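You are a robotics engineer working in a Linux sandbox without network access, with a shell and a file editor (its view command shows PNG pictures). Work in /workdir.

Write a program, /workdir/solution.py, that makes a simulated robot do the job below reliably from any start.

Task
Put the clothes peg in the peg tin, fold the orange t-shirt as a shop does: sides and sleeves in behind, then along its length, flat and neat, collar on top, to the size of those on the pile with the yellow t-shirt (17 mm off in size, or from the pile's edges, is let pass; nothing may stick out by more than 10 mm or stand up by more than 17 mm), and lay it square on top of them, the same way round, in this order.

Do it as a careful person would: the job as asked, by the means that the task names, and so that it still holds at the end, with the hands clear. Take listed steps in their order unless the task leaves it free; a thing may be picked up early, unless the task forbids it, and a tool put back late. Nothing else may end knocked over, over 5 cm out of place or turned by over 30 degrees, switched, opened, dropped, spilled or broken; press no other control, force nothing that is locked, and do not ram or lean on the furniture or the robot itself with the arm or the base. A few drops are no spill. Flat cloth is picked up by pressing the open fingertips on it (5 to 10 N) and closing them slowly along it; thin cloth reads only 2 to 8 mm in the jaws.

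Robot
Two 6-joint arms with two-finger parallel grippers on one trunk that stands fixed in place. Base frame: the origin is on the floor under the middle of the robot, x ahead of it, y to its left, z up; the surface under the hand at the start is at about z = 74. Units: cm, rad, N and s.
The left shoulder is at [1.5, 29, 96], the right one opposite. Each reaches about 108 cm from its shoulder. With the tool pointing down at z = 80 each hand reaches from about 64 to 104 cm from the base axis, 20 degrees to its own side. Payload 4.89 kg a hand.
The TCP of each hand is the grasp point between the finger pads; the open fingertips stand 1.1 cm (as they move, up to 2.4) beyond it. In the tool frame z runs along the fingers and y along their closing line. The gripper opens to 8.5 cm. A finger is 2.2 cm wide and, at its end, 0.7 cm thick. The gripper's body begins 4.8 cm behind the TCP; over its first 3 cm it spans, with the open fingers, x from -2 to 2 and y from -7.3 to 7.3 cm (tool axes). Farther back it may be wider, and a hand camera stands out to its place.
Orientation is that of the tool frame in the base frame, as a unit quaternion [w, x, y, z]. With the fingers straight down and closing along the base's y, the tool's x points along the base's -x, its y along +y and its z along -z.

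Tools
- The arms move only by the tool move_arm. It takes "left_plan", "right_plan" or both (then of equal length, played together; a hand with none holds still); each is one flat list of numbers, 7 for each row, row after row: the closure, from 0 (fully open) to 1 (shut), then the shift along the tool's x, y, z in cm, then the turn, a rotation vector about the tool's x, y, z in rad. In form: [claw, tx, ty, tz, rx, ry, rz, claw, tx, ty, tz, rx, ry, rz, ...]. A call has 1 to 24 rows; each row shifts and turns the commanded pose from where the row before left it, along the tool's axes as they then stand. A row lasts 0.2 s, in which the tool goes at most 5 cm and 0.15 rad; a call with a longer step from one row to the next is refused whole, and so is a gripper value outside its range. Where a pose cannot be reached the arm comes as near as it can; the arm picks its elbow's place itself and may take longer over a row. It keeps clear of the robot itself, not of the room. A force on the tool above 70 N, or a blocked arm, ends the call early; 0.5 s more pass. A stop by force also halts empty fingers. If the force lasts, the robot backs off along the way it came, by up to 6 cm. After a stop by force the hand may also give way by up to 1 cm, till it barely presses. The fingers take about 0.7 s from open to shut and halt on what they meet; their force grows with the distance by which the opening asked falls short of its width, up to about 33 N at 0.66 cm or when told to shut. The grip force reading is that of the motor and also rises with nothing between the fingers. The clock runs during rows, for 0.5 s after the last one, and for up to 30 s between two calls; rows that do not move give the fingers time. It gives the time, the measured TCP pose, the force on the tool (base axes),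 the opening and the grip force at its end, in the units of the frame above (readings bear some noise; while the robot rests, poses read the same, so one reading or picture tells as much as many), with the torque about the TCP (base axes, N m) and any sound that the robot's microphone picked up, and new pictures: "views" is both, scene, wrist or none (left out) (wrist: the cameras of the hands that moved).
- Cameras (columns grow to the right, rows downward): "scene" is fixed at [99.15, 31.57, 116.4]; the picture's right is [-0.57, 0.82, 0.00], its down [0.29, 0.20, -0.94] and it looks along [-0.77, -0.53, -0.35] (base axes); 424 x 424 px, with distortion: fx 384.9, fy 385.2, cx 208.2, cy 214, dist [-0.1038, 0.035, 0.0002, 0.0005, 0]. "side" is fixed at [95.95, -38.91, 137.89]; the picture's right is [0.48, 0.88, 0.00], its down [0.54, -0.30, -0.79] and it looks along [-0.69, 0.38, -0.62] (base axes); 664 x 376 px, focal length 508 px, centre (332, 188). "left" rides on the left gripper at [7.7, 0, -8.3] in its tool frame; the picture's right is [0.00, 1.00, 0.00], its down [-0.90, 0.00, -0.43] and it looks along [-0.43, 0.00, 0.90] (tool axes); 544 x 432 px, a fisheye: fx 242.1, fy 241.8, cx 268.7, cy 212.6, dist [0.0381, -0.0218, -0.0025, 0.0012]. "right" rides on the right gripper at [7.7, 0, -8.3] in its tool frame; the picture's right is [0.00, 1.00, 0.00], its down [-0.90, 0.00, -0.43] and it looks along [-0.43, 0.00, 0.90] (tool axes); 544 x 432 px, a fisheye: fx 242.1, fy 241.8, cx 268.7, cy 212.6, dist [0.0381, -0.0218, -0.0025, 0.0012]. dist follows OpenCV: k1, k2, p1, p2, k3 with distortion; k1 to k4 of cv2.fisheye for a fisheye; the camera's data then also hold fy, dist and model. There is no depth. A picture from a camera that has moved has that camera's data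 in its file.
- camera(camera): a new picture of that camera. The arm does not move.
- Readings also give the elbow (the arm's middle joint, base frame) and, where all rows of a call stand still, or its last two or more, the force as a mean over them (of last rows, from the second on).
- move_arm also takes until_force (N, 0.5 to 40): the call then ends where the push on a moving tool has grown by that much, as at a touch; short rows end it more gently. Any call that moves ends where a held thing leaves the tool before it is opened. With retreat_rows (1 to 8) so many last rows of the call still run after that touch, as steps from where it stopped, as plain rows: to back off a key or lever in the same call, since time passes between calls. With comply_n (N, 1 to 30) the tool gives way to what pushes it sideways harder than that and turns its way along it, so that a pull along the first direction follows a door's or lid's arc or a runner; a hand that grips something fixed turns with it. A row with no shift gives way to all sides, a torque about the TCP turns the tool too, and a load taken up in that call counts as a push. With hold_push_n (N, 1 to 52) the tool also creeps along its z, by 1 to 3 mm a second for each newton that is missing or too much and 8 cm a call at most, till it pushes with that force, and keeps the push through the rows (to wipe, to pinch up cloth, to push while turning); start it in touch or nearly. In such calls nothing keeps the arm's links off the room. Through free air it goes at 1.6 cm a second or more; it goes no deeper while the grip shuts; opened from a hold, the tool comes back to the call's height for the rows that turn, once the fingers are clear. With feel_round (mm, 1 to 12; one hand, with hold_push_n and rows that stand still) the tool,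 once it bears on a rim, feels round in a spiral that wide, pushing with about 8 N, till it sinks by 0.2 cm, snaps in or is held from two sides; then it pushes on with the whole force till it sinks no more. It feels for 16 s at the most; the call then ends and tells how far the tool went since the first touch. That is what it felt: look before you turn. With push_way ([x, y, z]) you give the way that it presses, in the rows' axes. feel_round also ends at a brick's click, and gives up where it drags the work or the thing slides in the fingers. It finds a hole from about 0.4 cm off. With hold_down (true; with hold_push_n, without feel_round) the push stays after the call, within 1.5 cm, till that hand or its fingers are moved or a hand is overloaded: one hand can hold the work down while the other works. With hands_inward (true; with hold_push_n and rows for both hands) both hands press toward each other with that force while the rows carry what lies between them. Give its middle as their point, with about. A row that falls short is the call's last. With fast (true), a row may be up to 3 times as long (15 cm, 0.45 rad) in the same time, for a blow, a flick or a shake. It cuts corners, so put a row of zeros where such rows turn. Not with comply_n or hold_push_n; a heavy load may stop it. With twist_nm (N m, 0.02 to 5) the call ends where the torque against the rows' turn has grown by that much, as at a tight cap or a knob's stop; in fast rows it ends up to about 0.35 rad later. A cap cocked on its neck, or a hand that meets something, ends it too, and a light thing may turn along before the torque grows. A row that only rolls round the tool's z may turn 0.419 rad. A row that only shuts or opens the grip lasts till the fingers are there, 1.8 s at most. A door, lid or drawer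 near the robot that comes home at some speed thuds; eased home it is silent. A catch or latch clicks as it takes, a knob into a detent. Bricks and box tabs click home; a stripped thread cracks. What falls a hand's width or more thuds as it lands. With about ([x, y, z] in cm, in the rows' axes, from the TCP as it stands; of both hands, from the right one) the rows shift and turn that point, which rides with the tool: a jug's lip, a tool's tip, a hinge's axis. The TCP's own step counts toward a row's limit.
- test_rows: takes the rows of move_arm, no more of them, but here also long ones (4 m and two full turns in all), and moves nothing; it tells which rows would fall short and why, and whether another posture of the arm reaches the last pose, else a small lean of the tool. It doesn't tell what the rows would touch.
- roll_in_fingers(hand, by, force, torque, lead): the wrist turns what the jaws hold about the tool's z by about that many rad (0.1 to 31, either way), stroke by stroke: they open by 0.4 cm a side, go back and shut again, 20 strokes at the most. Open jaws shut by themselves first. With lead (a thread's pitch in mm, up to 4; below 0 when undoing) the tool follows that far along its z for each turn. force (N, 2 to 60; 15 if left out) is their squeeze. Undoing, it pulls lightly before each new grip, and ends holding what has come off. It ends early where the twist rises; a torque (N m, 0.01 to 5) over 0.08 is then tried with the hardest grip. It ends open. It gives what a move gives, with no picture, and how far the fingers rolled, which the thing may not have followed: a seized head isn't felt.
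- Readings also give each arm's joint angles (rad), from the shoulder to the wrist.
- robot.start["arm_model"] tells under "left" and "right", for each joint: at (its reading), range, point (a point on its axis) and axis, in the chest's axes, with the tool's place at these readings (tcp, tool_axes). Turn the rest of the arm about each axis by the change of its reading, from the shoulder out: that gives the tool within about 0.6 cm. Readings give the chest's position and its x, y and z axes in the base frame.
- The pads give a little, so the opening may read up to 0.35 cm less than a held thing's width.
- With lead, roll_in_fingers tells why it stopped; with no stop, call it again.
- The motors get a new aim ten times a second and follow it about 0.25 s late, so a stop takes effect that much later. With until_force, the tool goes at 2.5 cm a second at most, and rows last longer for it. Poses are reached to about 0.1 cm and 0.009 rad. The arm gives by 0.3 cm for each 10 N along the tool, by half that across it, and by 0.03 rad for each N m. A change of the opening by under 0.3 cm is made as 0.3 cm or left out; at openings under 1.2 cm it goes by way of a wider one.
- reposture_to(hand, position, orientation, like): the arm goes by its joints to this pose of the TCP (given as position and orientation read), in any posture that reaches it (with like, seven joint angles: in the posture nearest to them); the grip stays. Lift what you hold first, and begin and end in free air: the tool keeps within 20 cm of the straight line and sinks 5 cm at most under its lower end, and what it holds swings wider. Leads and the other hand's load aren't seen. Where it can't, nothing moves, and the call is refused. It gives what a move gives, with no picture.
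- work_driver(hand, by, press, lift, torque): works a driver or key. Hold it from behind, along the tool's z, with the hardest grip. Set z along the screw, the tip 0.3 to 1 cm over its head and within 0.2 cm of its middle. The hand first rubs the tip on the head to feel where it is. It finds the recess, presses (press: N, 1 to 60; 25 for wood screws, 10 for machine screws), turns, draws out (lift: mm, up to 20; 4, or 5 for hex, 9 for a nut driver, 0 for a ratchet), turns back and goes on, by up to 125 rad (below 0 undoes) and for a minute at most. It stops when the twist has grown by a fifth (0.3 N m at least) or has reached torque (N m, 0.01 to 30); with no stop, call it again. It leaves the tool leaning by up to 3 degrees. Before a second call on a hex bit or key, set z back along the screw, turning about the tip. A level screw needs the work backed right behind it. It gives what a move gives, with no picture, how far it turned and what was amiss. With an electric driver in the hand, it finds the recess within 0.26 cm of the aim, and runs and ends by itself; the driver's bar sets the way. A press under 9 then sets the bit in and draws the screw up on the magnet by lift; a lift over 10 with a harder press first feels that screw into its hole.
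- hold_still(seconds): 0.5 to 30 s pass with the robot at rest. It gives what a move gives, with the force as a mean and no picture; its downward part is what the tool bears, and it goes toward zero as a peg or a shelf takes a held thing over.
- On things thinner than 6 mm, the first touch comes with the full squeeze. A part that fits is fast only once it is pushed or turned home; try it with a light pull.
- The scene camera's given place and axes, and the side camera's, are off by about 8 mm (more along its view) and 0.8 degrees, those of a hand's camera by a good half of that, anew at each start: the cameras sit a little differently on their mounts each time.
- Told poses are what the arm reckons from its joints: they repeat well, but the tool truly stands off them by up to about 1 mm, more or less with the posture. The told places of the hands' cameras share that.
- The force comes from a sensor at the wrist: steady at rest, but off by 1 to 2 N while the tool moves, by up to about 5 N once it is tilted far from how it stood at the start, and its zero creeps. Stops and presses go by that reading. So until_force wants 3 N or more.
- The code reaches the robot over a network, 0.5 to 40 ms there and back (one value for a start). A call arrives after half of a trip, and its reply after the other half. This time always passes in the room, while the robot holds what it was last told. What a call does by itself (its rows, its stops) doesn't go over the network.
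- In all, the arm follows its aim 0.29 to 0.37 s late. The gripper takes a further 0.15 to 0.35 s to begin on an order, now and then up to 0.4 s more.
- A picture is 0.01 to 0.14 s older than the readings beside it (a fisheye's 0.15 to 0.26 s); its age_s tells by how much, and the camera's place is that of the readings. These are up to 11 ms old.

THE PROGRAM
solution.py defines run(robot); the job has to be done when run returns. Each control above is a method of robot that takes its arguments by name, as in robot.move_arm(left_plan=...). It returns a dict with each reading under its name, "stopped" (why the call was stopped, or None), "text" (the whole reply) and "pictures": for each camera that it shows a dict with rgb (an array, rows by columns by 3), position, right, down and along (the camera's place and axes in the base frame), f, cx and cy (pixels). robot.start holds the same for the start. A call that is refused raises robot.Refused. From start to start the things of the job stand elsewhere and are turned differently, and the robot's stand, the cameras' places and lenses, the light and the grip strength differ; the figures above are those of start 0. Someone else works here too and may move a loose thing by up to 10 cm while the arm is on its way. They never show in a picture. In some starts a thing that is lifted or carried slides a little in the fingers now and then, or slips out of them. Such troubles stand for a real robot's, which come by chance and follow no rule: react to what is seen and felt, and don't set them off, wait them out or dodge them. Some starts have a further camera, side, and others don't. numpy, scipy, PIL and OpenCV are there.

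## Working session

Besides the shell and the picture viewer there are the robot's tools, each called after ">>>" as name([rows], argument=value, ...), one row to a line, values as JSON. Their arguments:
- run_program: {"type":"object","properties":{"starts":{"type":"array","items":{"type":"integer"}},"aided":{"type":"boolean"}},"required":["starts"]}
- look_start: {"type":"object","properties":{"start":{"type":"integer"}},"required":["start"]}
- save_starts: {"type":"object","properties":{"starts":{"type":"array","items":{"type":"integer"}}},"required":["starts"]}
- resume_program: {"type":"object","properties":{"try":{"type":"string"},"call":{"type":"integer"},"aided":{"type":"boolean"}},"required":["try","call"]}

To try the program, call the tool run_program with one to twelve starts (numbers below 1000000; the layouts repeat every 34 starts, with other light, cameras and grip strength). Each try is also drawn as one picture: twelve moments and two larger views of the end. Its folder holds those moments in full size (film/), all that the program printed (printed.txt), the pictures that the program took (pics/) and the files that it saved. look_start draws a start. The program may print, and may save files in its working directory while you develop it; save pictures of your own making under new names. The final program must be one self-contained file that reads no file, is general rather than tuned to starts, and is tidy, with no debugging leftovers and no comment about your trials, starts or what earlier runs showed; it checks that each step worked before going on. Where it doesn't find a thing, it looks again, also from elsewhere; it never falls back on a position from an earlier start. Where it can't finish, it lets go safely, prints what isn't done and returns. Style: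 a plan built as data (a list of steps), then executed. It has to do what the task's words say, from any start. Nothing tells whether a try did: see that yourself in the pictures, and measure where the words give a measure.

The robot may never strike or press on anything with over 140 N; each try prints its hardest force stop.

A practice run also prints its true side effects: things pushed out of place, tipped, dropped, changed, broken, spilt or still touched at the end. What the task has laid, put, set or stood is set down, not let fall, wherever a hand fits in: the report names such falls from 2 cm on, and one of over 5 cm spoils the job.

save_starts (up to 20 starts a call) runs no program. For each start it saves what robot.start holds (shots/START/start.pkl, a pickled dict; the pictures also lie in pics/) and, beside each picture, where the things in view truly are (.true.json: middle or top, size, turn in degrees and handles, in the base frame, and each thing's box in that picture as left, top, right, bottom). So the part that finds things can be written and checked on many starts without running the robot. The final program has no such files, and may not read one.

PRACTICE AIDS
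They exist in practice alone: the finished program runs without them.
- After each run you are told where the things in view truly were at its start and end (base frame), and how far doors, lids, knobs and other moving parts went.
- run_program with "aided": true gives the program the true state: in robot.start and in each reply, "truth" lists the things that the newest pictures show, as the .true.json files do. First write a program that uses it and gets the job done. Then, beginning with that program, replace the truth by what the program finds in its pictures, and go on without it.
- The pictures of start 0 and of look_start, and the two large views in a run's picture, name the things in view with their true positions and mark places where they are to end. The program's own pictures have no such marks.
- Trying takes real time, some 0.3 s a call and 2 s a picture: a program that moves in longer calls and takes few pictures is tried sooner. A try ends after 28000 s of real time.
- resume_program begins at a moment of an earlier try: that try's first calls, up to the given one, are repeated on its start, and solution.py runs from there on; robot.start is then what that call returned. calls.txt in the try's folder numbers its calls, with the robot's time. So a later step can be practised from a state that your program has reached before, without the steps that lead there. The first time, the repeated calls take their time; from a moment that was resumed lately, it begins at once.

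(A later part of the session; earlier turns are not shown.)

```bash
        self.axis = None                                                       # the shirt's frame, once it lies flat
        self.area = self.free = None                                           # a grid, and where it shows nothing in the way
        self.refuge = self.shirt                                               # where to set down what the hands hold
        self.last_look = None, None

    def view(self, hand):
        return View(self.arms.picture(hand), self.mounts[hand], self.arms.width(hand) > FULL_OPENING - 0.5)

    def colours(self, view, grid, z):
        return Colours(view, self.edge, grid, z)

    def parked(self, hand, target):
        """A pose off to the hand's own side, out of the other's way and view."""
        y = SIDE[hand] * max(SIDE[hand] * target[1] + 42, 16)
        return reachable(hand, at((np.clip(target[0] - 10, 48, 62), y), TABLE + 30), pointing_down(-15 * SIDE[hand]))

    def look(self, hand, target, height=48, yaw=0, opening=FULL_OPENING, park=True):
        """A view from so high over the target, or from as near to that as the arm gets."""
        if park and norm(self.arms.tip(OTHER[hand])[:2] - self.arms.tip(hand)[:2]) < 25:
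            self.arms.travel({each: self.parked(each, self.arms.tip(hand)[:2] + (0, -20 * SIDE[each])) for each in HANDS})
        outward = outward_of(hand, target)
        for back in sorted(range(-30, 70, 3), key=abs):
            axes = leaned(pointing_down(yaw), np.degrees(np.arctan2(back, height)), outward)
            tip = at(target - back * outward - 0.15 * height * heading(yaw), TABLE + height) - axes @ CAMERA
            arm = posture(hand, tip, axes)
            if arm.spare > 1.8 and arm.room > 33 and abs(arm.roll) < 165:
                break
        else:
            raise Trouble(f"the {hand} camera does not get over {np.round(target)}")
        goals = {hand: (tip, axes, opening)}
        if park:
            goals[OTHER[hand]] = self.parked(OTHER[hand], target)
        self.arms.travel(goals, rest=1)
        return self.view(hand)

    def nearer_hand(self, xy):
        return min(HANDS, key=lambda hand: norm(xy - SHOULDER[hand][:2]))

    def search(self, finder, near, what, height=48, hand=None):
        """What a finder makes of a view near a place; where it finds nothing, it gets views from elsewhere."""
        for offset, yaw in (((0, 0), 0), ((0, 0), 70), ((0, 16), 0), ((0, -16), 0), ((14, 0), 0), ((-10, 0), -70)):
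            target = near + offset
            found = finder(self.look(hand or self.nearer_hand(target), target, height, yaw))
            if found is not None:
                return found
            height, hand = 48, None
        raise Trouble(f"the {what} is not to be seen")

    def see_shirt(self, z=TABLE + 0.4):
        """The whole of the shirt's silhouette on a level; a new view is taken unless the arms stand as at the last one."""
        def finder(view):
            colours = self.colours(view, Grid(self.shirt, 40, 5), z)
            shape = find_shirt(colours, self.shirt)
            if shape is not None:
                self.shirt = shape.centre
                if not (colours.grid.grown(shape.mask, 0.6) & ~colours.valid).any():
                    self.last_look = self.arms.reading, view
                    return shape
            return None

        reading, view = self.last_look
        hand = "right" if z < TABLE + 3 else None
        return reading is self.arms.reading and finder(view) or self.search(finder, self.shirt, "orange shirt", 50, hand)

    def pile_in(self, view):
        return find_pile([self.colours(view, Grid(self.pile.frame.origin, 32, 6), self.pile.top - 0.8)], self.pile)

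    def see_pile(self):
        self.pile = self.search(self.pile_in, self.pile.frame.origin, "pile", 42)

    def beside_things(self, margin):
        """The part of the area that is clear of the pile and the tin by a margin."""
        things = ((self.pile.frame, (self.pile.length / 2, self.pile.width / 2)), (self.tin, (TIN_SIDE / 2,) * 2))
        return np.all([(np.abs(frame.local(self.area.places)) - half).max(-1) > margin for frame, half in things], 0)

    def map_table(self, views):
        """Notes where most views show the table bare, but for the things of the job."""
        self.area = Grid(self.edge.world((25, -5)), 70, 2)
        seen, taken = np.zeros((2, self.area.size, self.area.size))
        for view in views:
            colours = self.colours(view, self.area, TABLE)
            steep = norm(self.area.places - view.position[:2]) < 1.25 * (view.position[2] - TABLE)
            shown = steep & colours.on_table & ~self.area.grown(~colours.valid, 1)
            shirt = find_shirt(colours, self.shirt)
            seen += shown
            taken += shown & ~colours.plain() & (shirt is None or ~self.area.grown(shirt.mask, 3))
        self.free = (seen > 0) & ~self.area.opened(taken > 0.45 * seen, 0.3)
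        self.free |= ~self.beside_things(3) | (norm(self.area.places - self.peg.origin) < 7)

    def room_for(self, footprint, tasks, angles, edge_gaps):
        """The frame in which a footprint, given by its left half, lies best on the bare table and the tasks are easiest."""
        footprint = np.vstack([spaced(footprint, 4) * (1, share) for share in np.linspace(-1, 1, 9)])
        clearance = self.area.depth(self.free & self.beside_things(0) | (self.edge.local(self.area.places)[..., 0] < 1))
        origins = self.edge.world(list(itertools.product(range(-8, 30), range(-50, 30))))
        options = []
        for angle in angles:
            turn = Frame((0, 0), self.edge.angle + angle)
            points = origins[:, None] + turn.world(footprint)
            gaps = self.edge.local(points)[..., 0].min(1)
            cost = 4 * np.maximum(0, 3 - self.area.sample(clearance, points).min(1)) ** 2
            cost += 1.5 * (gaps - np.clip(gaps, *edge_gaps)) ** 2 + 0.0006 * (angle - angles[0]) ** 2
            cost += 0.001 * norm(points.mean(1) - self.shirt) ** 2
            for hands, point, closing in tasks:
                places, line = origins + turn.world(point), None if closing is None else turn.world(closing)
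                cost += np.min([strain(hand, places, line) for hand in hands], 0) ** 2
            options.append((cost.min(), Frame(origins[cost.argmin()], turn.angle)))
        best = min(options, key=lambda option: option[0])[1]
        self.refuge = best.world(footprint.mean(0))
        return best
E
sed -i 's/^Pile = namedtuple/TIN_SIDE = 11.0\n\nPile = namedtuple/' src/c_finding.py
cat > src/f_steps.py <<'E'


# ---------------------------------------------------------------- the table and the peg

def survey(bench):
    """Looks the table over with both hand cameras, sets them right against each other and finds the things."""
    def shirt_in(view):
        shape = find_shirt(bench.colours(view, Grid(bench.shirt, 60, 2), TABLE + 3), bench.shirt)
        return shape and shape.centre

    found = [centre for centre in (shirt_in(bench.view(hand)) for hand in HANDS) if centre is not None]
    bench.shirt = min(found, key=lambda centre: norm(centre - bench.shirt)) if found else bench.search(shirt_in, bench.shirt, "orange shirt")
    stations = [("left", (2, 26), 48, 0), ("left", (0, 8), 34, -100), ("left", (4, 6), 44, 60),
                ("right", (-2, 6), 46, 85), ("right", (12, -16), 48, 0), ("right", (0, -14), 32, -90)]
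    pictures = [(hand, bench.look(hand, bench.shirt + offset, height, yaw).picture) for hand, offset, height, yaw in stations]
    bench.mounts = calibrated_mounts(pictures, bench.shirt)
    views = [View(picture, bench.mounts[hand]) for hand, picture in pictures]
    bench.shirt = next(centre for centre in (*map(shirt_in, views[3:]), bench.shirt) if centre is not None)
    bench.edge = find_edge(views, bench.shirt)

    def sought(finder, z, what):
        grid = Grid(bench.edge.world((25, 15)), 42, 4)
        return (finder([bench.colours(view, grid, z) for view in views[:4]])
                or bench.search(lambda view: finder([bench.colours(view, grid, z)]), bench.edge.world((20, 22)), what))

    bench.pile = sought(find_pile, TABLE + 3.4, "pile")
    bench.tin = sought(lambda plans: next(filter(None, map(find_tin, plans)), None), TABLE + 3, "peg tin")
    bench.peg = sought(lambda plans: find_peg(plans, bench.shirt), TABLE + 1, "clothes peg")
    bench.map_table(views)


def tin_in(bench, view):
    return find_tin(bench.colours(view, Grid(bench.tin.origin, 24, 5), TABLE + 3.5))


def peg_is_in_tin(bench):
    def finder(view):
        tin = tin_in(bench, view)
        if tin is None:
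            return None
        bench.tin = tin
        colours = bench.colours(view, Grid(tin.origin, 6, 6), TABLE + 1.4)
        wood = (colours.red > -0.2) & (colours.yellow > -0.05) & (norm(colours.grid.places - tin.origin) < 4.6)
        return colours.grid.area(colours.grid.opened(wood, 0.2)) > 3

    return bench.search(finder, bench.tin.origin, "peg tin", 28)


def take_peg(bench):
    """Picks the peg up, after a last look from close above it; gives the hand that holds it."""
    arms = bench.arms

    def finder(view):
        return find_peg([bench.colours(view, Grid(bench.peg.origin, 24, 6), TABLE + 1)], bench.peg.origin)

    bench.peg = bench.search(finder, bench.peg.origin, "clothes peg", 32, "left")
    for _ in range(4):
        hand = "left" if norm(bench.peg.origin - SHOULDER["left"][:2]) < 88 else "right"
        yaw = (bench.peg.angle + 110) % 180 - 110
        arms.travel({hand: (*reachable(hand, at(bench.peg.origin, TABLE + 11), pointing_down(yaw)), 4.4),
                     OTHER[hand]: bench.parked(OTHER[hand], bench.peg.origin)}, rest=1)
        aimed, seen = bench.peg, finder(View(arms.picture(hand), bench.mounts[hand]))
        bench.peg = seen or bench.search(finder, aimed.origin, "clothes peg", 32)
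        if seen and norm(seen.origin - aimed.origin) < 1.5:
            break
    else:
        raise Trouble("the clothes peg does not show in one place")
    bench.refuge = bench.peg.origin
    axes = pointing_down(yaw + (bench.peg.angle - yaw + 90) % 180 - 90)
    arms.move({hand: [reachable(hand, at(bench.peg.origin, TABLE + 3), axes)]})
    arms.move({hand: [(at(bench.peg.origin, TABLE + 0.35),)]}, until_force=8)
    arms.move({hand: [(None, None, 0.0)]})
    if not 0.9 < arms.width(hand) < 2.4:
        let_go(arms, {hand: (0, 0)}, 4.4)
        raise Trouble("the peg is not in the jaws")
    arms.move({hand: [(arms.tip(hand) + 9 * UP,)]})
    return hand


def put_peg_in_tin(bench):
    """Sets the peg down on the tin's floor, from corner to corner."""
    arms = bench.arms
    if peg_is_in_tin(bench):
        return
    hand = take_peg(bench)
    for _ in range(4):
        aimed = bench.tin
        seen = (tin_in(bench, bench.look(hand, aimed.origin, 27, -15 * SIDE[hand], None, park=False))
                or tin_in(bench, bench.look(hand, aimed.origin, 45, 0, None, park=False)))
        if seen is None:
            raise Trouble("the peg tin is not to be seen")
        bench.tin = seen
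        if norm(seen.origin - aimed.origin) < 2.5:
            break
    axes = pointing_down((bench.tin.angle + 15 * SIDE[hand]) % 90 - 45 - 15 * SIDE[hand])
    arms.move({hand: [reachable(hand, at(bench.tin.origin, z), axes) for z in (TABLE + 8, TABLE + 5)]})
    arms.move({hand: [(at(bench.tin.origin, TABLE + 0.85),)]}, until_force=5)
    if arms.tip(hand)[2] > TABLE + 2.2:
        raise Trouble("the peg does not get down into the tin")
    let_go(arms, {hand: (0, 0)}, 3.4)


# ---------------------------------------------------------------- spreading the shirt

def loose_end(shape):
    """A bite at the corner of the cloth that sticks out farthest, along its more open side."""
    rays = shape.outline - shape.centre
    corner = np.argmax(norm(rays) + 0.15 * rays @ heading(-60))
    tip = shape.outline[corner]
    sides = []
    for way in (1, -1):
        run = np.roll(shape.outline, -corner, 0)[::way]
        near, far = (run[np.argmax(norm(run - tip) * (np.arange(len(run)) > 0) > cm)] for cm in (4, 6.5))
        along = unit(near - tip)
        sides.append((norm(far - shape.centre), Bite(tip + 4.0 * along + 1.9 * way * across(along), -along, -40)))
    return max(sides, key=lambda side: side[0])[1]


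def stretch_out(bench, shape):
    """Draws the shirt out by a loose end, takes the end that trails, and lays it down taut over the table's edge."""
    arms = bench.arms
    line = bench.room_for([(-4, 13), (10, 14), (25, 12), (45, 4)], [Task(["left"], (0, 7), ASIDE), Task(["right"], (43, 0), None)],
                          (-90, -80, -70), (2, 4))
    pinch(arms, {"right": loose_end(shape)}, 4.2)
    axes = pointing_down(line.angle)
    arms.move({"right": [reachable("right", at(arms.tip("right"), TABLE + 24), arms.axes("right"))]})
    arms.travel({"right": reachable("right", at(line.origin, TABLE + 50), axes)}, rest=3)
    arms.move({"right": [reachable("right", at(line.world((ahead, 0)), TABLE + height), axes)
                         for ahead, height in ((0, 43), (21.5, 23), (43, 3.5))]})
    check_held(arms, ["right"])
    view = bench.look("left", line.world((-3, 3)), 40, line.angle, park=False)
    trail = find_shirt(bench.colours(view, Grid(line.origin, 26, 6), TABLE + 0.8), line.world((8, 0)))
    if trail is None:
        raise Trouble("the trailing end of the shirt is not to be seen")
    local = line.local(trail.outline)
    end = trail.outline[np.argmin(local[:, 0] + np.maximum(0, 4 - local[:, 1]) * 2)]
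    pinch(arms, {"left": Bite(end + 2.0 * line.ahead - 2.1 * line.left, line.left, line.angle)}, 4.2)

    lay = bench.room_for([(0, 17), (16, 17), (22, 24), (28, 23), (39, 19)], both_hands(0, 22) + both_hands(37, 15),
                         (0, 5, -5, 10), (-4, -4))
    span = Span(arms)
    span.half = min(span.half, 20.4)
    span.move([(span.frame, TABLE + 22), (lay.moved(8), TABLE + 38), (lay, TABLE + 38)])
    span.tauten(21.8)
    span.move([(lay, TABLE + 30), (lay.moved(13), TABLE + 26), (lay.moved(28), TABLE + 11.6)])
    span.half = 15
    span.move([(lay.moved(37), TABLE + 1.5)])
    let_go(arms, dict.fromkeys(HANDS, (0, 0)), 4.2)
    bench.shirt = lay.world((24, 0))


def lay_by_hem(bench, shape, hem):
    """Lifts the shirt by both corners of its hem and lays it where the hands can fold it."""
    arms = bench.arms
    tasks = (both_hands(-2, 15) + both_hands(40, 15) + [Task(HANDS, (40, 15 * way), ASIDE) for way in (1, -1)]
             + both_hands(41.5, 7.5, AHEAD) + both_hands(0.5, 7.5) + both_hands(18.5, 7.5, AHEAD))
    lay = bench.room_for([NECK_POINT, SHOULDER_POINT, (11, 22), CUFF_BOTTOM, ARMPIT, (SHIRT_LENGTH, BODY_HALF)], tasks,
                         (0, -10, *range(10, 71, 10)), (2, 20))
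    upright = np.sign(hem.left[1])
    bites = {}
    for hand in HANDS:
        way = upright * SIDE[hand]
        side = hem.local(shape.edge(hem.world((-4, 0)), way * hem.left))[1] - way * 1.4
        anchor = shape.edge(hem.world((-8, side)), hem.ahead) - 2.2 * hem.ahead
        bites[hand] = Bite(anchor, hem.ahead, bearing(upright * hem.ahead) - lay.angle - 1)
    pinch(arms, bites, 3.2)
    span = Span(arms)
    hang = lay.moved(-2)
    span.move([(Frame(span.frame.origin - 4 * hem.ahead, span.frame.angle), TABLE + 8), (hang.moved(14), TABLE + 31),
               (hang.moved(4), TABLE + 45.5), (hang, TABLE + 45.5)])
    span.tauten(BODY_HALF + 1)
    span.half -= 0.6
    span.move([(hang, TABLE + 39), (lay.moved(34), TABLE + 6), (lay.moved(40.3), TABLE + 0.7)], rest=1)
    let_go(arms, dict.fromkeys(HANDS, 3 * lay.ahead))
    bench.shirt = lay.world((21, 0))


def spread_shirt(bench):
    """Brings the shirt to lie flat and face down, with its hem away from the robot."""
    laid = False
    for _ in range(8):
        shape = bench.see_shirt()
        axis, hem = find_flat_shirt(shape), find_hem(shape)
        if laid and axis is not None and not shape.face_up:
            bench.axis = axis
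            return
        laid = hem is not None
        if laid:
            lay_by_hem(bench, shape, hem)
        else:
            stretch_out(bench, shape)
    raise Trouble("the shirt does not get flat")


# ---------------------------------------------------------------- folding

def fold_over(bench, anchor, outward, crease, draw, height):
    """Pinches an edge and lays it over a crease so far beside the shirt's middle line, drawn toward the collar by so much."""
    arms, axis = bench.arms, bench.axis
    hand = bench.nearer_hand(anchor)
    arms.travel({OTHER[hand]: bench.parked(OTHER[hand], axis.world((20, 0)))})
    pinch(arms, {hand: Bite(anchor, outward, axis.angle)}, 2.8)
    along, aside = axis.local(anchor)
    target = axis.world((along - draw, 2 * crease - aside))
    middle, spoke = (anchor + target) / 2, (anchor - target) / 2
    yaw = yaw_of(arms.axes(hand))
    mirror = yaw + (2 * (axis.angle - yaw) + 90) % 180 - 90
    arms.move({hand: [reachable(hand, at(middle + spoke * np.cos(angle), TABLE + np.interp(angle, (0, np.pi), (0.6, height))
                                         + 0.9 * norm(spoke) * np.sin(angle)), pointing_down(yaw if angle < 1.5 else mirror))
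                      for angle in np.radians([30, 60, 90, 120, 150, 180])]}, step=3, rest=1)
    check_held(arms, [hand])
    let_go(arms, {hand: -1.5 * unit(spoke)}, rise=0.3)


def fold_side(bench, way):
    """Folds a side in by its corner of the hem."""
    axis, shape = bench.axis, bench.see_shirt()
    outward = way * axis.left
    anchor = shape.edge(axis.world((SHIRT_LENGTH - 3, 0)), outward) - 2.0 * outward
    anchor = shape.edge(anchor - 8 * axis.ahead, axis.ahead) - 2.4 * axis.ahead
    fold_over(bench, anchor, outward, way * (bench.pile.width / 2 - 1.3), -0.3, 1.1)


SLEEVE_BITE, SLEEVE_DRAW, SLEEVE_IN = 3.3, 2.5, 1.8


def fold_sleeve(bench, way):
    """Folds a sleeve in by its outer edge, near the armpit's end of it."""
    axis, shape = bench.axis, bench.see_shirt()
    local = axis.local(shape.outline) * (1, way)
    local = local[local[:, 0] < 25]
    station = np.clip(local[local[:, 1] > local[:, 1].max() - 4.5, 0].max() - SLEEVE_BITE, 11, 16.5)
    ends = [shape.edge(axis.world((station + shift, 0)), way * axis.left) for shift in (-1.2, 0, 1.2)]
    outward = unit(way * axis.left + np.clip(way * (ends[0] - ends[2]) @ axis.left / 2.4, -0.2, 0.4) * axis.ahead)
    fold_over(bench, ends[1] - 2.0 * outward, outward, way * (bench.pile.width / 2 - SLEEVE_IN), SLEEVE_DRAW, 1.2 if way > 0 else 1.9)


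def folded_in(bench, way, stations, spare):
    """Whether a side of the shirt is no wider than the pile, with so much to spare, at stations along it."""
    reach = half_widths(bench.see_shirt(TABLE + 0.8), bench.axis, stations)[:, 0 if way > 0 else 1]
    return bench.pile.width / 2 - 3.5 < reach.min() and reach.max() < bench.pile.width / 2 + spare


HEM_BITE, HEM_SHORT, PACKET_BITE = 2.0, -1.1, 3.5


def twin_bites(anchors, axis):
    """Bites for both hands at the far end of something that lies along an axis, with their cameras outward."""
    return {hand: Bite(anchors[hand], axis.ahead, axis.angle - 90 * SIDE[hand]) for hand in HANDS}


def fold_length(bench):
    """Takes the hem in both hands and lays it over to the collar."""
    arms = bench.arms
    shape = bench.see_shirt(TABLE + 0.9)
    axis = straightened(shape, bench.axis, (7, 10, 13, 16, 30, 34, 38))
    axis = axis.moved(axis.local(shape.outline)[:, 0].min() - NECK_POINT[0])
    aside = half_widths(shape, axis, [SHIRT_LENGTH - 2.5]).mean() - 2.4
    anchors = {hand: shape.edge(axis.world((30, SIDE[hand] * aside)), axis.ahead) - HEM_BITE * axis.ahead for hand in HANDS}
    pinch(arms, twin_bites(anchors, axis), HEM_BITE + 1.2, 0.3)
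    span = Span(arms)
    span.half = norm(anchors["left"] - anchors["right"]) / 2 + 0.2
    start, end = axis.local(span.frame.origin)[0], HEM_SHORT + HEM_BITE
    middle, radius = (start + end) / 2, (start - end) / 2
    span.move([(axis.moved(middle + radius * np.cos(angle)), TABLE + 1.5 + 0.6 * radius * np.sin(angle))
               for angle in np.radians([30, 60, 90, 120, 150])] + [(axis.moved(end), TABLE + 1.8)], step=3.5, rest=1)
    let_go(arms, dict.fromkeys(HANDS, -2.5 * axis.ahead))
    bench.axis, bench.shirt = axis, axis.world((10, 0))


def bounds(shape, frame):
    """The least and the greatest coordinates of a silhouette in a frame."""
    local = frame.local(shape.outline)
    return np.array([local.min(0), local.max(0)])


def has_pile_size(bench):
    shape = bench.see_shirt(TABLE + 1.1)
    size = np.ptp(bounds(shape, straightened(shape, bench.axis, (6, 9, 12, 15, 18))), axis=0)
    return (np.abs(size - (bench.pile.length, bench.pile.width)) < 2.2).all()


# ---------------------------------------------------------------- the pile

def lay_on_pile(bench):
    """Lifts the packet by its fold and lays it on the pile toward the robot, which turns it face up."""
    arms = bench.arms
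    shape = bench.see_shirt(TABLE + 1.1)
    bench.see_pile()
    axis = straightened(shape, bench.axis, (6, 9, 12, 15, 18))
    fold = np.mean([axis.local(shape.edge(axis.world((10, aside)), axis.ahead))[0] for aside in (-5, 0, 5)])
    length = fold - bounds(shape, axis)[0, 0] + 1.3
    grip = axis.moved(fold - PACKET_BITE)
    pinch(arms, twin_bites({hand: grip.world((0, 6.5 * SIDE[hand])) for hand in HANDS}, axis), PACKET_BITE + 1.5, 0.4)
    span = Span(arms)
    span.half = 6.65
    span.move([(grip.moved(-1.5), TABLE + 7), (grip.moved(-10.5), TABLE + 18), (grip.moved(-13.5), TABLE + 22),
               (grip.moved(-11.5), TABLE + 27)], step=3.5)
    pile, top = bench.pile.frame, bench.pile.top
    span.move([(pile.moved(length / 2), top + length - 1.5)], step=4, rest=1)
    bench.pile_in(bench.view("left"))
    span.move([(pile.moved(length / 2 - 2.5), top + length - 6), (pile.moved(7.5 - length / 2), top + 3.8),
               (pile.moved(4.3 - length / 2), top + 1.1)], step=3, rest=1)
    let_go(arms, dict.fromkeys(HANDS, -3.5 * pile.ahead), rise=0.3)
    bench.shirt = pile.origin


def lies_square(bench):
    shape = bench.see_shirt(bench.pile.top + 1.6)
    off = bounds(shape, bench.pile.frame) - np.outer((-0.5, 0.5), (bench.pile.length, bench.pile.width))
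    return shape.face_up and np.abs(off).max() < 2.0


def relief(bench):
    """Places on the packet, and their heights."""
    centre = bench.pile.frame.origin
    views = [bench.look(bench.nearer_hand(centre), centre + (0, aside), 31) for aside in (-6, 6)]
    grid = Grid(centre, 17, 8)
    shape = find_shirt(bench.colours(views[0], grid, bench.pile.top + 2), centre)
    if shape is None:
        raise Trouble("the shirt is not on the pile")
    inside = shape.depths > 1.0
    return grid.places[inside], height_map(views, grid, bench.pile.top + np.arange(0, 6.5, 0.1))[inside]


def pat_flat(bench):
    """Presses the highest parts of the packet down with the fingertips."""
    arms, hand = bench.arms, bench.nearer_hand(bench.pile.frame.origin)
    axes = pointing_down(bench.pile.frame.angle)
    for _ in range(3):
        places, heights = relief(bench)
        lofts = heights - np.median(heights)
        if np.percentile(lofts, 99) < 0.6:
            return
        for _ in range(4):
            if lofts.max() < 0.5:
                break
            spot = places[lofts > lofts.max() - 0.15]
            spot = spot[np.argmin(norm(spot - np.median(spot, 0)))]
            above = reachable(hand, at(spot, heights.max() + 1.5), axes)
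            arms.travel({hand: (above[0] + 2 * UP, above[1], 1.4)})
            arms.move({hand: [above]})
            arms.move({hand: [(at(spot, bench.pile.top + 0.8),)]}, step=0.5, until_force=6)
            arms.move({hand: [(above[0] + 2 * UP,)]}, step=2)
            lofts[norm(places - spot) < 4] = 0


# ---------------------------------------------------------------- the plan

def set_down(bench):
    """Lays whatever the hands hold down on the table, and opens them."""
    arms = bench.arms
    carrier = next(filter(arms.holds, HANDS[::-1]), None)
    for hand in HANDS:
        if hand != carrier:
            let_go(arms, {hand: (0, 0)}, 4.2)
            arms.travel({hand: bench.parked(hand, bench.refuge)})
    if carrier:
        height = 10 if arms.width(carrier) > 0.9 and bench.axis is None else 48
        axes = pointing_down(yaw_of(arms.axes(carrier)))
        arms.move({carrier: [reachable(carrier, at(place, TABLE + z), axes)
                             for place, z in ((arms.tip(carrier), height), (bench.refuge, height), (bench.refuge, 6))]})
        arms.move({carrier: [(at(bench.refuge, TABLE + 0.4),)]}, until_force=4)
        let_go(arms, {carrier: (0, 0)}, 4.2)


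# A step's action is followed by its check, if it has one. Where either fails, the plan goes on from the step named as fallback.
Step = namedtuple("Step", "aim action check fallback")
SPREAD = "spread the shirt face down"
PLAN = [
    Step("find the things on the table", survey, None, None),
    Step("put the peg in the tin", put_peg_in_tin, peg_is_in_tin, None),
    Step(SPREAD, spread_shirt, None, None),
    *(Step(f"fold the {name} side in", partial(fold_side, way=way),
           partial(folded_in, way=way, stations=(38, 40), spare=1.2), SPREAD) for name, way in SIDE.items()),
    *(Step(f"fold the {name} sleeve in", partial(fold_sleeve, way=way),
           partial(folded_in, way=way, stations=range(5, 40, 2), spare=2.0), SPREAD) for name, way in SIDE.items()),
    Step("fold the shirt along its length", fold_length, has_pile_size, SPREAD),
    Step("lay the shirt square on the pile", lay_on_pile, lies_square, SPREAD),
    Step("pat the shirt flat", pat_flat, lies_square, SPREAD),
]
MOST_SETBACKS = 8


def run(robot):
    bench = Bench(robot)
    aims = [step.aim for step in PLAN]
    index = setbacks = 0
    while index < len(PLAN) and setbacks < MOST_SETBACKS:
        step = PLAN[index]
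        try:
            step.action(bench)
            if step.check and not step.check(bench):
                raise Trouble("the result is not as it should be")
            index += 1
        except Trouble as trouble:
            print(f"Could not {step.aim}: {trouble}.")
            setbacks += 1
            if step.fallback and not isinstance(trouble, Missed):
                index = aims.index(step.fallback)
            set_down(bench)
    print("Done." if index == len(PLAN) else "Not done: " + "; ".join(aims[index:]) + ".")
E
sed -i 's/^from collections import namedtuple/from collections import namedtuple\nfrom functools import partial/' src/a_arms.py; cat dev/dry.py
```

```text
import os,sys
exec(open('/workdir/dev/mounts.py').read())
os.makedirs('/tmp/dry',exist_ok=True);os.chdir('/tmp/dry');os.system('rm -f log.txt *.pkl')
exec(open('/workdir/dev/tail.py').read())
from fake import Fake
pics,mounts=L('/tmp/cal238.pkl')
class F(Fake):
    k=0
    def camera(s,camera):
        own=[p for h,p in pics if h==camera];s.k+=1
        return dict(text='',stopped=None,pictures={camera:own[s.k%len(own)]},truth=None)
def shp(P,axis):
    g=Grid(axis.world((20,0)),40,5);m=np.zeros((g.size,)*2,np.uint8)
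    cv2.fillPoly(m,[np.int32((axis.world(P)-g.origin)*5)[:,::-1].copy()],1);return Shape(g,m>0)
def attempt(f,*a):
    try: f(*a);print(f.__name__,'ok',SPY.last['clock'])
    except Exception: print(f.__name__,traceback.format_exc()[-700:])
b=Bench(trace(F(0)))
attempt(survey,b)
ax=Frame((42,-15),3)
b.search=lambda finder,near,what,*a:(b.look('left',near),dict(peg=b.peg).get(what[-3:],False))[1]
find_peg=lambda *p:b.peg
attempt(take_peg,b)
Bench.see_shirt=lambda s,z=0:(s.look('right',s.shirt,50),S)[1]
S=shp(SHIRT_OUTLINE,ax)
fs=find_shirt;find_shirt=lambda c,n:S
attempt(stretch_out,b,S)
attempt(lay_by_hem,b,shp(SHIRT_OUTLINE,Frame((70,-15),180)),Frame((45,-15),180))
attempt(spread_shirt,b)
b.axis=ax
attempt(fold_sides,b)
S=shp(mirrored([(0,0),(-1.6,5.5),(0,8.7),(42.6,7.7)]),ax)
attempt(fold_length,b)
S=shp(mirrored([(0,0),(-1.6,5.5),(0,8.7),(20.6,8.7)]),ax)
b.see_pile=lambda:0
attempt(lay_on_pile,b)
attempt(endlook,b)
cv2.imwrite('/workdir/dev/m.jpg',cv2.resize(b.free[::-1,::-1].astype(np.uint8)*255,None,fx=2,fy=2))
```

```bash
cd /workdir; ls; ls src dev; wc -l src/*; cat src/a_arms.py
```

```text
__pycache__
dev
pics
runs
shots
solution.py
src
start0
dev:
coll.py
core.py
crop.py
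devlib.py
dry.py
e1.py
e2.py
e3.py
e4.py
e5.py
e6.py
e7.py
e8.py
e9.py
ends.py
endv.py
fake.py
fin.py
free.py
geo.py
lay.py
lays.py
lg.sh
lib0.py
link.sh
m.jpg
m0.jpg
m1.jpg
m12.jpg
m18.jpg
m2.jpg
m2.py
m24.jpg
m3.py
m30.jpg
m6.jpg
mk.sh
mo.py
mont.py
mounts.py
place.py
place2.py
place3.py
place4.py
prim.py
prof.py
pv.py
seq.py
seq2.py
src_old1
st.py
strip.py
summ.py
t.py
t_cal.py
tail.py
tops.py
x1.py
x10.py
x11.py
x12.py
x13.py
x2.py
x3.py
x4.py
x5.py
x6.py
x7.py
x8.py
x9.py

src:
a_arms.py
b_pictures.py
c_finding.py
d_handling.py
e_table.py
f_steps.py
  254 src/a_arms.py
  192 src/b_pictures.py
  196 src/c_finding.py
  129 src/d_handling.py
  132 src/e_table.py
  402 src/f_steps.py
 1305 total
"""Puts the clothes peg in its tin, folds the orange t-shirt as a shop does and lays it on the pile.

Lengths are in cm and in the base frame; angles are in degrees unless said otherwise.
"""
import itertools
from collections import namedtuple
from functools import partial

import cv2
import numpy as np
from scipy import ndimage, optimize
from scipy.spatial.transform import Rotation

TABLE = 74.0
UP = np.array([0.0, 0.0, 1.0])


class Trouble(Exception):
    """A step did not work out."""


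class Missed(Trouble):
    """A step did not get hold of the cloth, which lies as it did."""


# ---------------------------------------------------------------- geometry

def norm(v):
    return np.linalg.norm(v, axis=-1)


def unit(v):
    return np.asarray(v, float) / (norm(v) + 1e-12)


def heading(degrees):
    return np.array([np.cos(np.radians(degrees)), np.sin(np.radians(degrees))])


def bearing(v):
    return np.degrees(np.arctan2(v[1], v[0]))


def across(v):
    """The level vector turned a quarter to the left."""
    return np.array([-v[1], v[0]])


def wrap(degrees):
    return (degrees + 180.0) % 360.0 - 180.0


def at(xy, z):
    return np.array([xy[0], xy[1], z], float)


def turned(rotvec):
    return cv2.Rodrigues(np.asarray(rotvec, float))[0]


def spaced(corners, step):
    """Points along a line through the corners, about a step apart."""
    corners = np.asarray(corners, float)
    return np.vstack([np.linspace(a, b, max(1, round(norm(b - a) / step)), endpoint=False)
                      for a, b in zip(corners, corners[1:])] + [corners[-1:]])


def mirrored(half):
    """The whole of an outline from its left half."""
    half = np.asarray(half, float)
    return np.vstack([half, half[::-1] * (1, -1)])


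class Frame:
    """A place and a direction on the table; its coordinates run ahead and to the left."""

    def __init__(self, origin, angle):
        self.origin, self.angle = np.asarray(origin, float), wrap(angle)
        self.ahead = heading(angle)
        self.left = across(self.ahead)

    def world(self, local):
        return self.origin + np.asarray(local, float) @ [self.ahead, self.left]

    def local(self, xy):
        return (np.asarray(xy, float) - self.origin) @ np.transpose([self.ahead, self.left])

    def moved(self, ahead, left=0.0, turn=0.0):
        return Frame(self.world((ahead, left)), self.angle + turn)


# ---------------------------------------------------------------- the arms

HANDS = ("left", "right")
SIDE = {"left": 1, "right": -1}
OTHER = {"left": "right", "right": "left"}
SHOULDER = {"left": np.array([6.0, 42.0, 96.0]), "right": np.array([6.0, -42.0, 96.0])}
UPPER_ARM, FOREARM, WRIST_OFFSET, WRIST_LINK, HAND_LENGTH = 42.5, 39.2, 13.4, 10.0, 24.2
FINGER_TIP = 2.4                          # how far the nearly shut fingertips stand beyond the TCP
CAMERA = np.array([7.7, 0.0, -10.7])      # from the fingertips, in the tool's axes
FULL_OPENING = 8.5
HELD = 0.1                                # the least opening that tells of something in the jaws
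ROW_SHIFT, ROW_TURN, ROWS_PER_CALL = 4.8, 0.145, 24
BALL_RADII = np.array([1.5, 3.0, 4.0, 4.0, 4.0, 4.2, 4.2, 4.2, 1.8])

# Spare reach, wrist roll, the wrist's distance from the nearer shoulder's axis, and balls that cover hand, wrist and camera.
Posture = namedtuple("Posture", "spare roll room balls")


def pointing_down(yaw):
    """Tool axes with the fingers down; at yaw 0 they close along y and the camera is on the robot's side."""
    return turned(np.radians(yaw) * UP) @ np.diag([-1.0, 1.0, -1.0])


def leaned(axes, degrees, toward):
    """The tool's axes with the fingers swung toward a level direction."""
    return turned(np.radians(degrees) * np.array([toward[1], -toward[0], 0.0])) @ axes


def yaw_of(axes):
    """The yaw that the tool has once it is stood upright."""
    slant = norm(axes[:2, 2])
    upright = leaned(axes, -np.degrees(np.arctan2(slant, -axes[2, 2])), unit(axes[:2, 2]))
    return bearing(-upright[:2, 0])


def outward_of(hand, xy):
    return unit(xy[:2] - SHOULDER[hand][:2])


def posture(hand, tip, axes):
    wrist = tip - (HAND_LENGTH + FINGER_TIP) * axes[:, 2]
    spoke = wrist - SHOULDER[hand]
    out = heading(bearing(spoke) + SIDE[hand] * np.degrees(np.arcsin(min(1.0, WRIST_OFFSET / norm(spoke[:2])))))
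    link = unit(np.cross(axes[:, 2], at(across(out), 0)))
    inner = spoke - WRIST_LINK * link
    balls = np.vstack([tip - np.outer((3, 8, 12, 17, 22), axes[:, 2]), wrist - np.outer((0, 0.5, 1), WRIST_LINK * link),
                       tip + axes @ CAMERA])
    return Posture(UPPER_ARM + FOREARM - np.hypot(inner[:2] @ out, inner[2]), bearing((-link @ axes[:, 0], -link @ axes[:, 1])),
                   min(norm((wrist - shoulder)[:2]) for shoulder in SHOULDER.values()), balls)


def gap(first, second):
    """The clear distance between two hands, given by their balls."""
    return (norm(first[..., :, None, :] - second[..., None, :, :]) - BALL_RADII[:, None] - BALL_RADII).min((-1, -2))


def strain(hand, xy, closing=None):
    """About how many tens of degrees the hand has to lean to work at places; to pinch it leans only across its closing line."""
    spokes = xy - SHOULDER[hand][:2]
    gain = 6.0 if closing is None else 1.0 + 3.3 * np.abs(spokes @ across(closing)) / norm(spokes)
    room = np.minimum(norm(spokes), norm(xy - SHOULDER[OTHER[hand]][:2]))
    return np.maximum(0, norm(spokes) - 88) / gain + np.maximum(0, 42 - room) / 6


def reachable(hand, tip, axes):
    """The pose with the tool leaned as little as it takes to keep the arm from stretching or cramping."""
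    for lean in range(0, 76, 2):
        for tried in (leaned(axes, way * lean, outward_of(hand, tip)) for way in (1, -1)):
            arm = posture(hand, tip, tried)
            if arm.spare >= 1.8 and arm.room >= 33:
                return tip + UP * norm(tried[:2, 2]), tried
    raise Trouble(f"the {hand} hand does not reach {np.round(tip)}")


class Arms:
    """Moves the fingertips of one or both hands through points of the base frame."""

    def __init__(self, robot):
        self.robot = robot
        self.reading = robot.start
        self.aim = {hand: self.measured(hand) for hand in HANDS}
        self.opening = {hand: self.width(hand) if self.width(hand) > 1.4 else 0.0 for hand in HANDS}

    def measured(self, hand):
        w, x, y, z = self.reading[hand + "_orientation"]
        axes = Rotation.from_quat([x, y, z, w]).as_matrix()
        return np.array(self.reading[hand + "_position"]) + FINGER_TIP * axes[:, 2], axes

    def tip(self, hand):
        return self.aim[hand][0]

    def axes(self, hand):
        return self.aim[hand][1]

    def width(self, hand):
        return self.reading[hand + "_gripper_width"]

    def holds(self, hand):
        return self.opening[hand] == 0 and self.width(hand) >= HELD

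    def force(self, hand):
        return np.array(self.reading.get(hand + "_mean force", self.reading[hand + "_force"]))

    def move(self, paths, step=ROW_SHIFT, rest=0, **options):
        """Plays, for each hand, a list of (tip, axes, opening); what is None or left out stays as it is."""
        states = {hand: [(*self.aim[hand], self.opening[hand])] for hand in paths}
        for points in zip(*paths.values()):
            legs = {}
            for hand, point in zip(paths, points):
                start = states[hand][-1]
                goal = [old if new is None else new for old, new in zip(start, (*point, None, None, None))]
                legs[hand] = (start, goal, Rotation.from_matrix(start[1].T @ goal[1]).as_rotvec())
            count = int(np.ceil(max(max((norm(b[0] - a[0]) + FINGER_TIP * norm(turn[:2])) / step, norm(turn) / ROW_TURN, 1)
                                    for a, b, turn in legs.values())))
            for hand, (a, b, turn) in legs.items():
                states[hand] += [(a[0] + s * (b[0] - a[0]), a[1] @ turned(s * turn), a[2] + s * (b[2] - a[2]))
                                 for s in np.arange(1, count + 1) / count]
        self.play({hand: chain + chain[-1:] * rest for hand, chain in states.items()}, **options)

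    def play(self, states, **options):
        """Sends the states after the first as rows; where the arms fall a little short, they go on from there."""
        off_course = False
        for first in range(1, len(next(iter(states.values()))), ROWS_PER_CALL - 1):
            parts = {hand: [(*self.aim[hand], self.opening[hand]), *chain[first - off_course:first + ROWS_PER_CALL - 1]]
                     for hand, chain in states.items()}
            plans = {hand + "_plan": [float(v) for a, b in zip(part, part[1:]) for v in self.row(a, b)]
                     for hand, part in parts.items()}
            try:
                self.reading = self.robot.move_arm(**plans, **options)
            except self.robot.Refused as refusal:
                raise Trouble(f"a move was refused: {refusal}")
            stopped = self.reading["stopped"]
            off_course = bool(stopped) or "out of reach" in self.reading["text"]
            for hand, part in parts.items():
                self.aim[hand], self.opening[hand] = self.measured(hand) if off_course else part[-1][:2], part[-1][2]
            if stopped and "until_force" in options:
                return
            if stopped or any(norm(self.tip(hand) - part[-1][0]) > 2.5 for hand, part in parts.items()):
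                raise Trouble(f"a move ended early: {stopped or 'out of reach'}")

    @staticmethod
    def row(a, b):
        shift = (b[0] - FINGER_TIP * b[1][:, 2]) - (a[0] - FINGER_TIP * a[1][:, 2])
        closure = np.clip(1 - b[2] / FULL_OPENING, 0, 1)
        return [closure, *(a[1].T @ shift), *Rotation.from_matrix(a[1].T @ b[1]).as_rotvec()]

    def travel(self, goals, **options):
        """Takes hands through free air to (tip, axes, opening), rolling the way that their wrists allow."""
        paths = {}
        for hand, (tip, axes, *opening) in goals.items():
            here, there = self.aim[hand], (tip, axes)
            roll = posture(hand, *there).roll - posture(hand, *here).roll
            turn = wrap(yaw_of(axes) - yaw_of(here[1]))
            turn += 360 * round((roll - turn) / 360)
            middle = (here[0] + tip) / 2
            middle[2] = max(middle[2], min(max(here[0][2], tip[2]), TABLE + 17))
            slant = (here[1][:2, 2] + axes[:2, 2]) / 2
            halfway = leaned(pointing_down(yaw_of(here[1]) + turn / 2), np.degrees(np.arcsin(norm(slant))), unit(slant))
            paths[hand] = [(*reachable(hand, middle, halfway), *opening), there]
        self.move(paths, **options)

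    def picture(self, hand):
        return self.robot.camera(camera=hand)["pictures"][hand]
```

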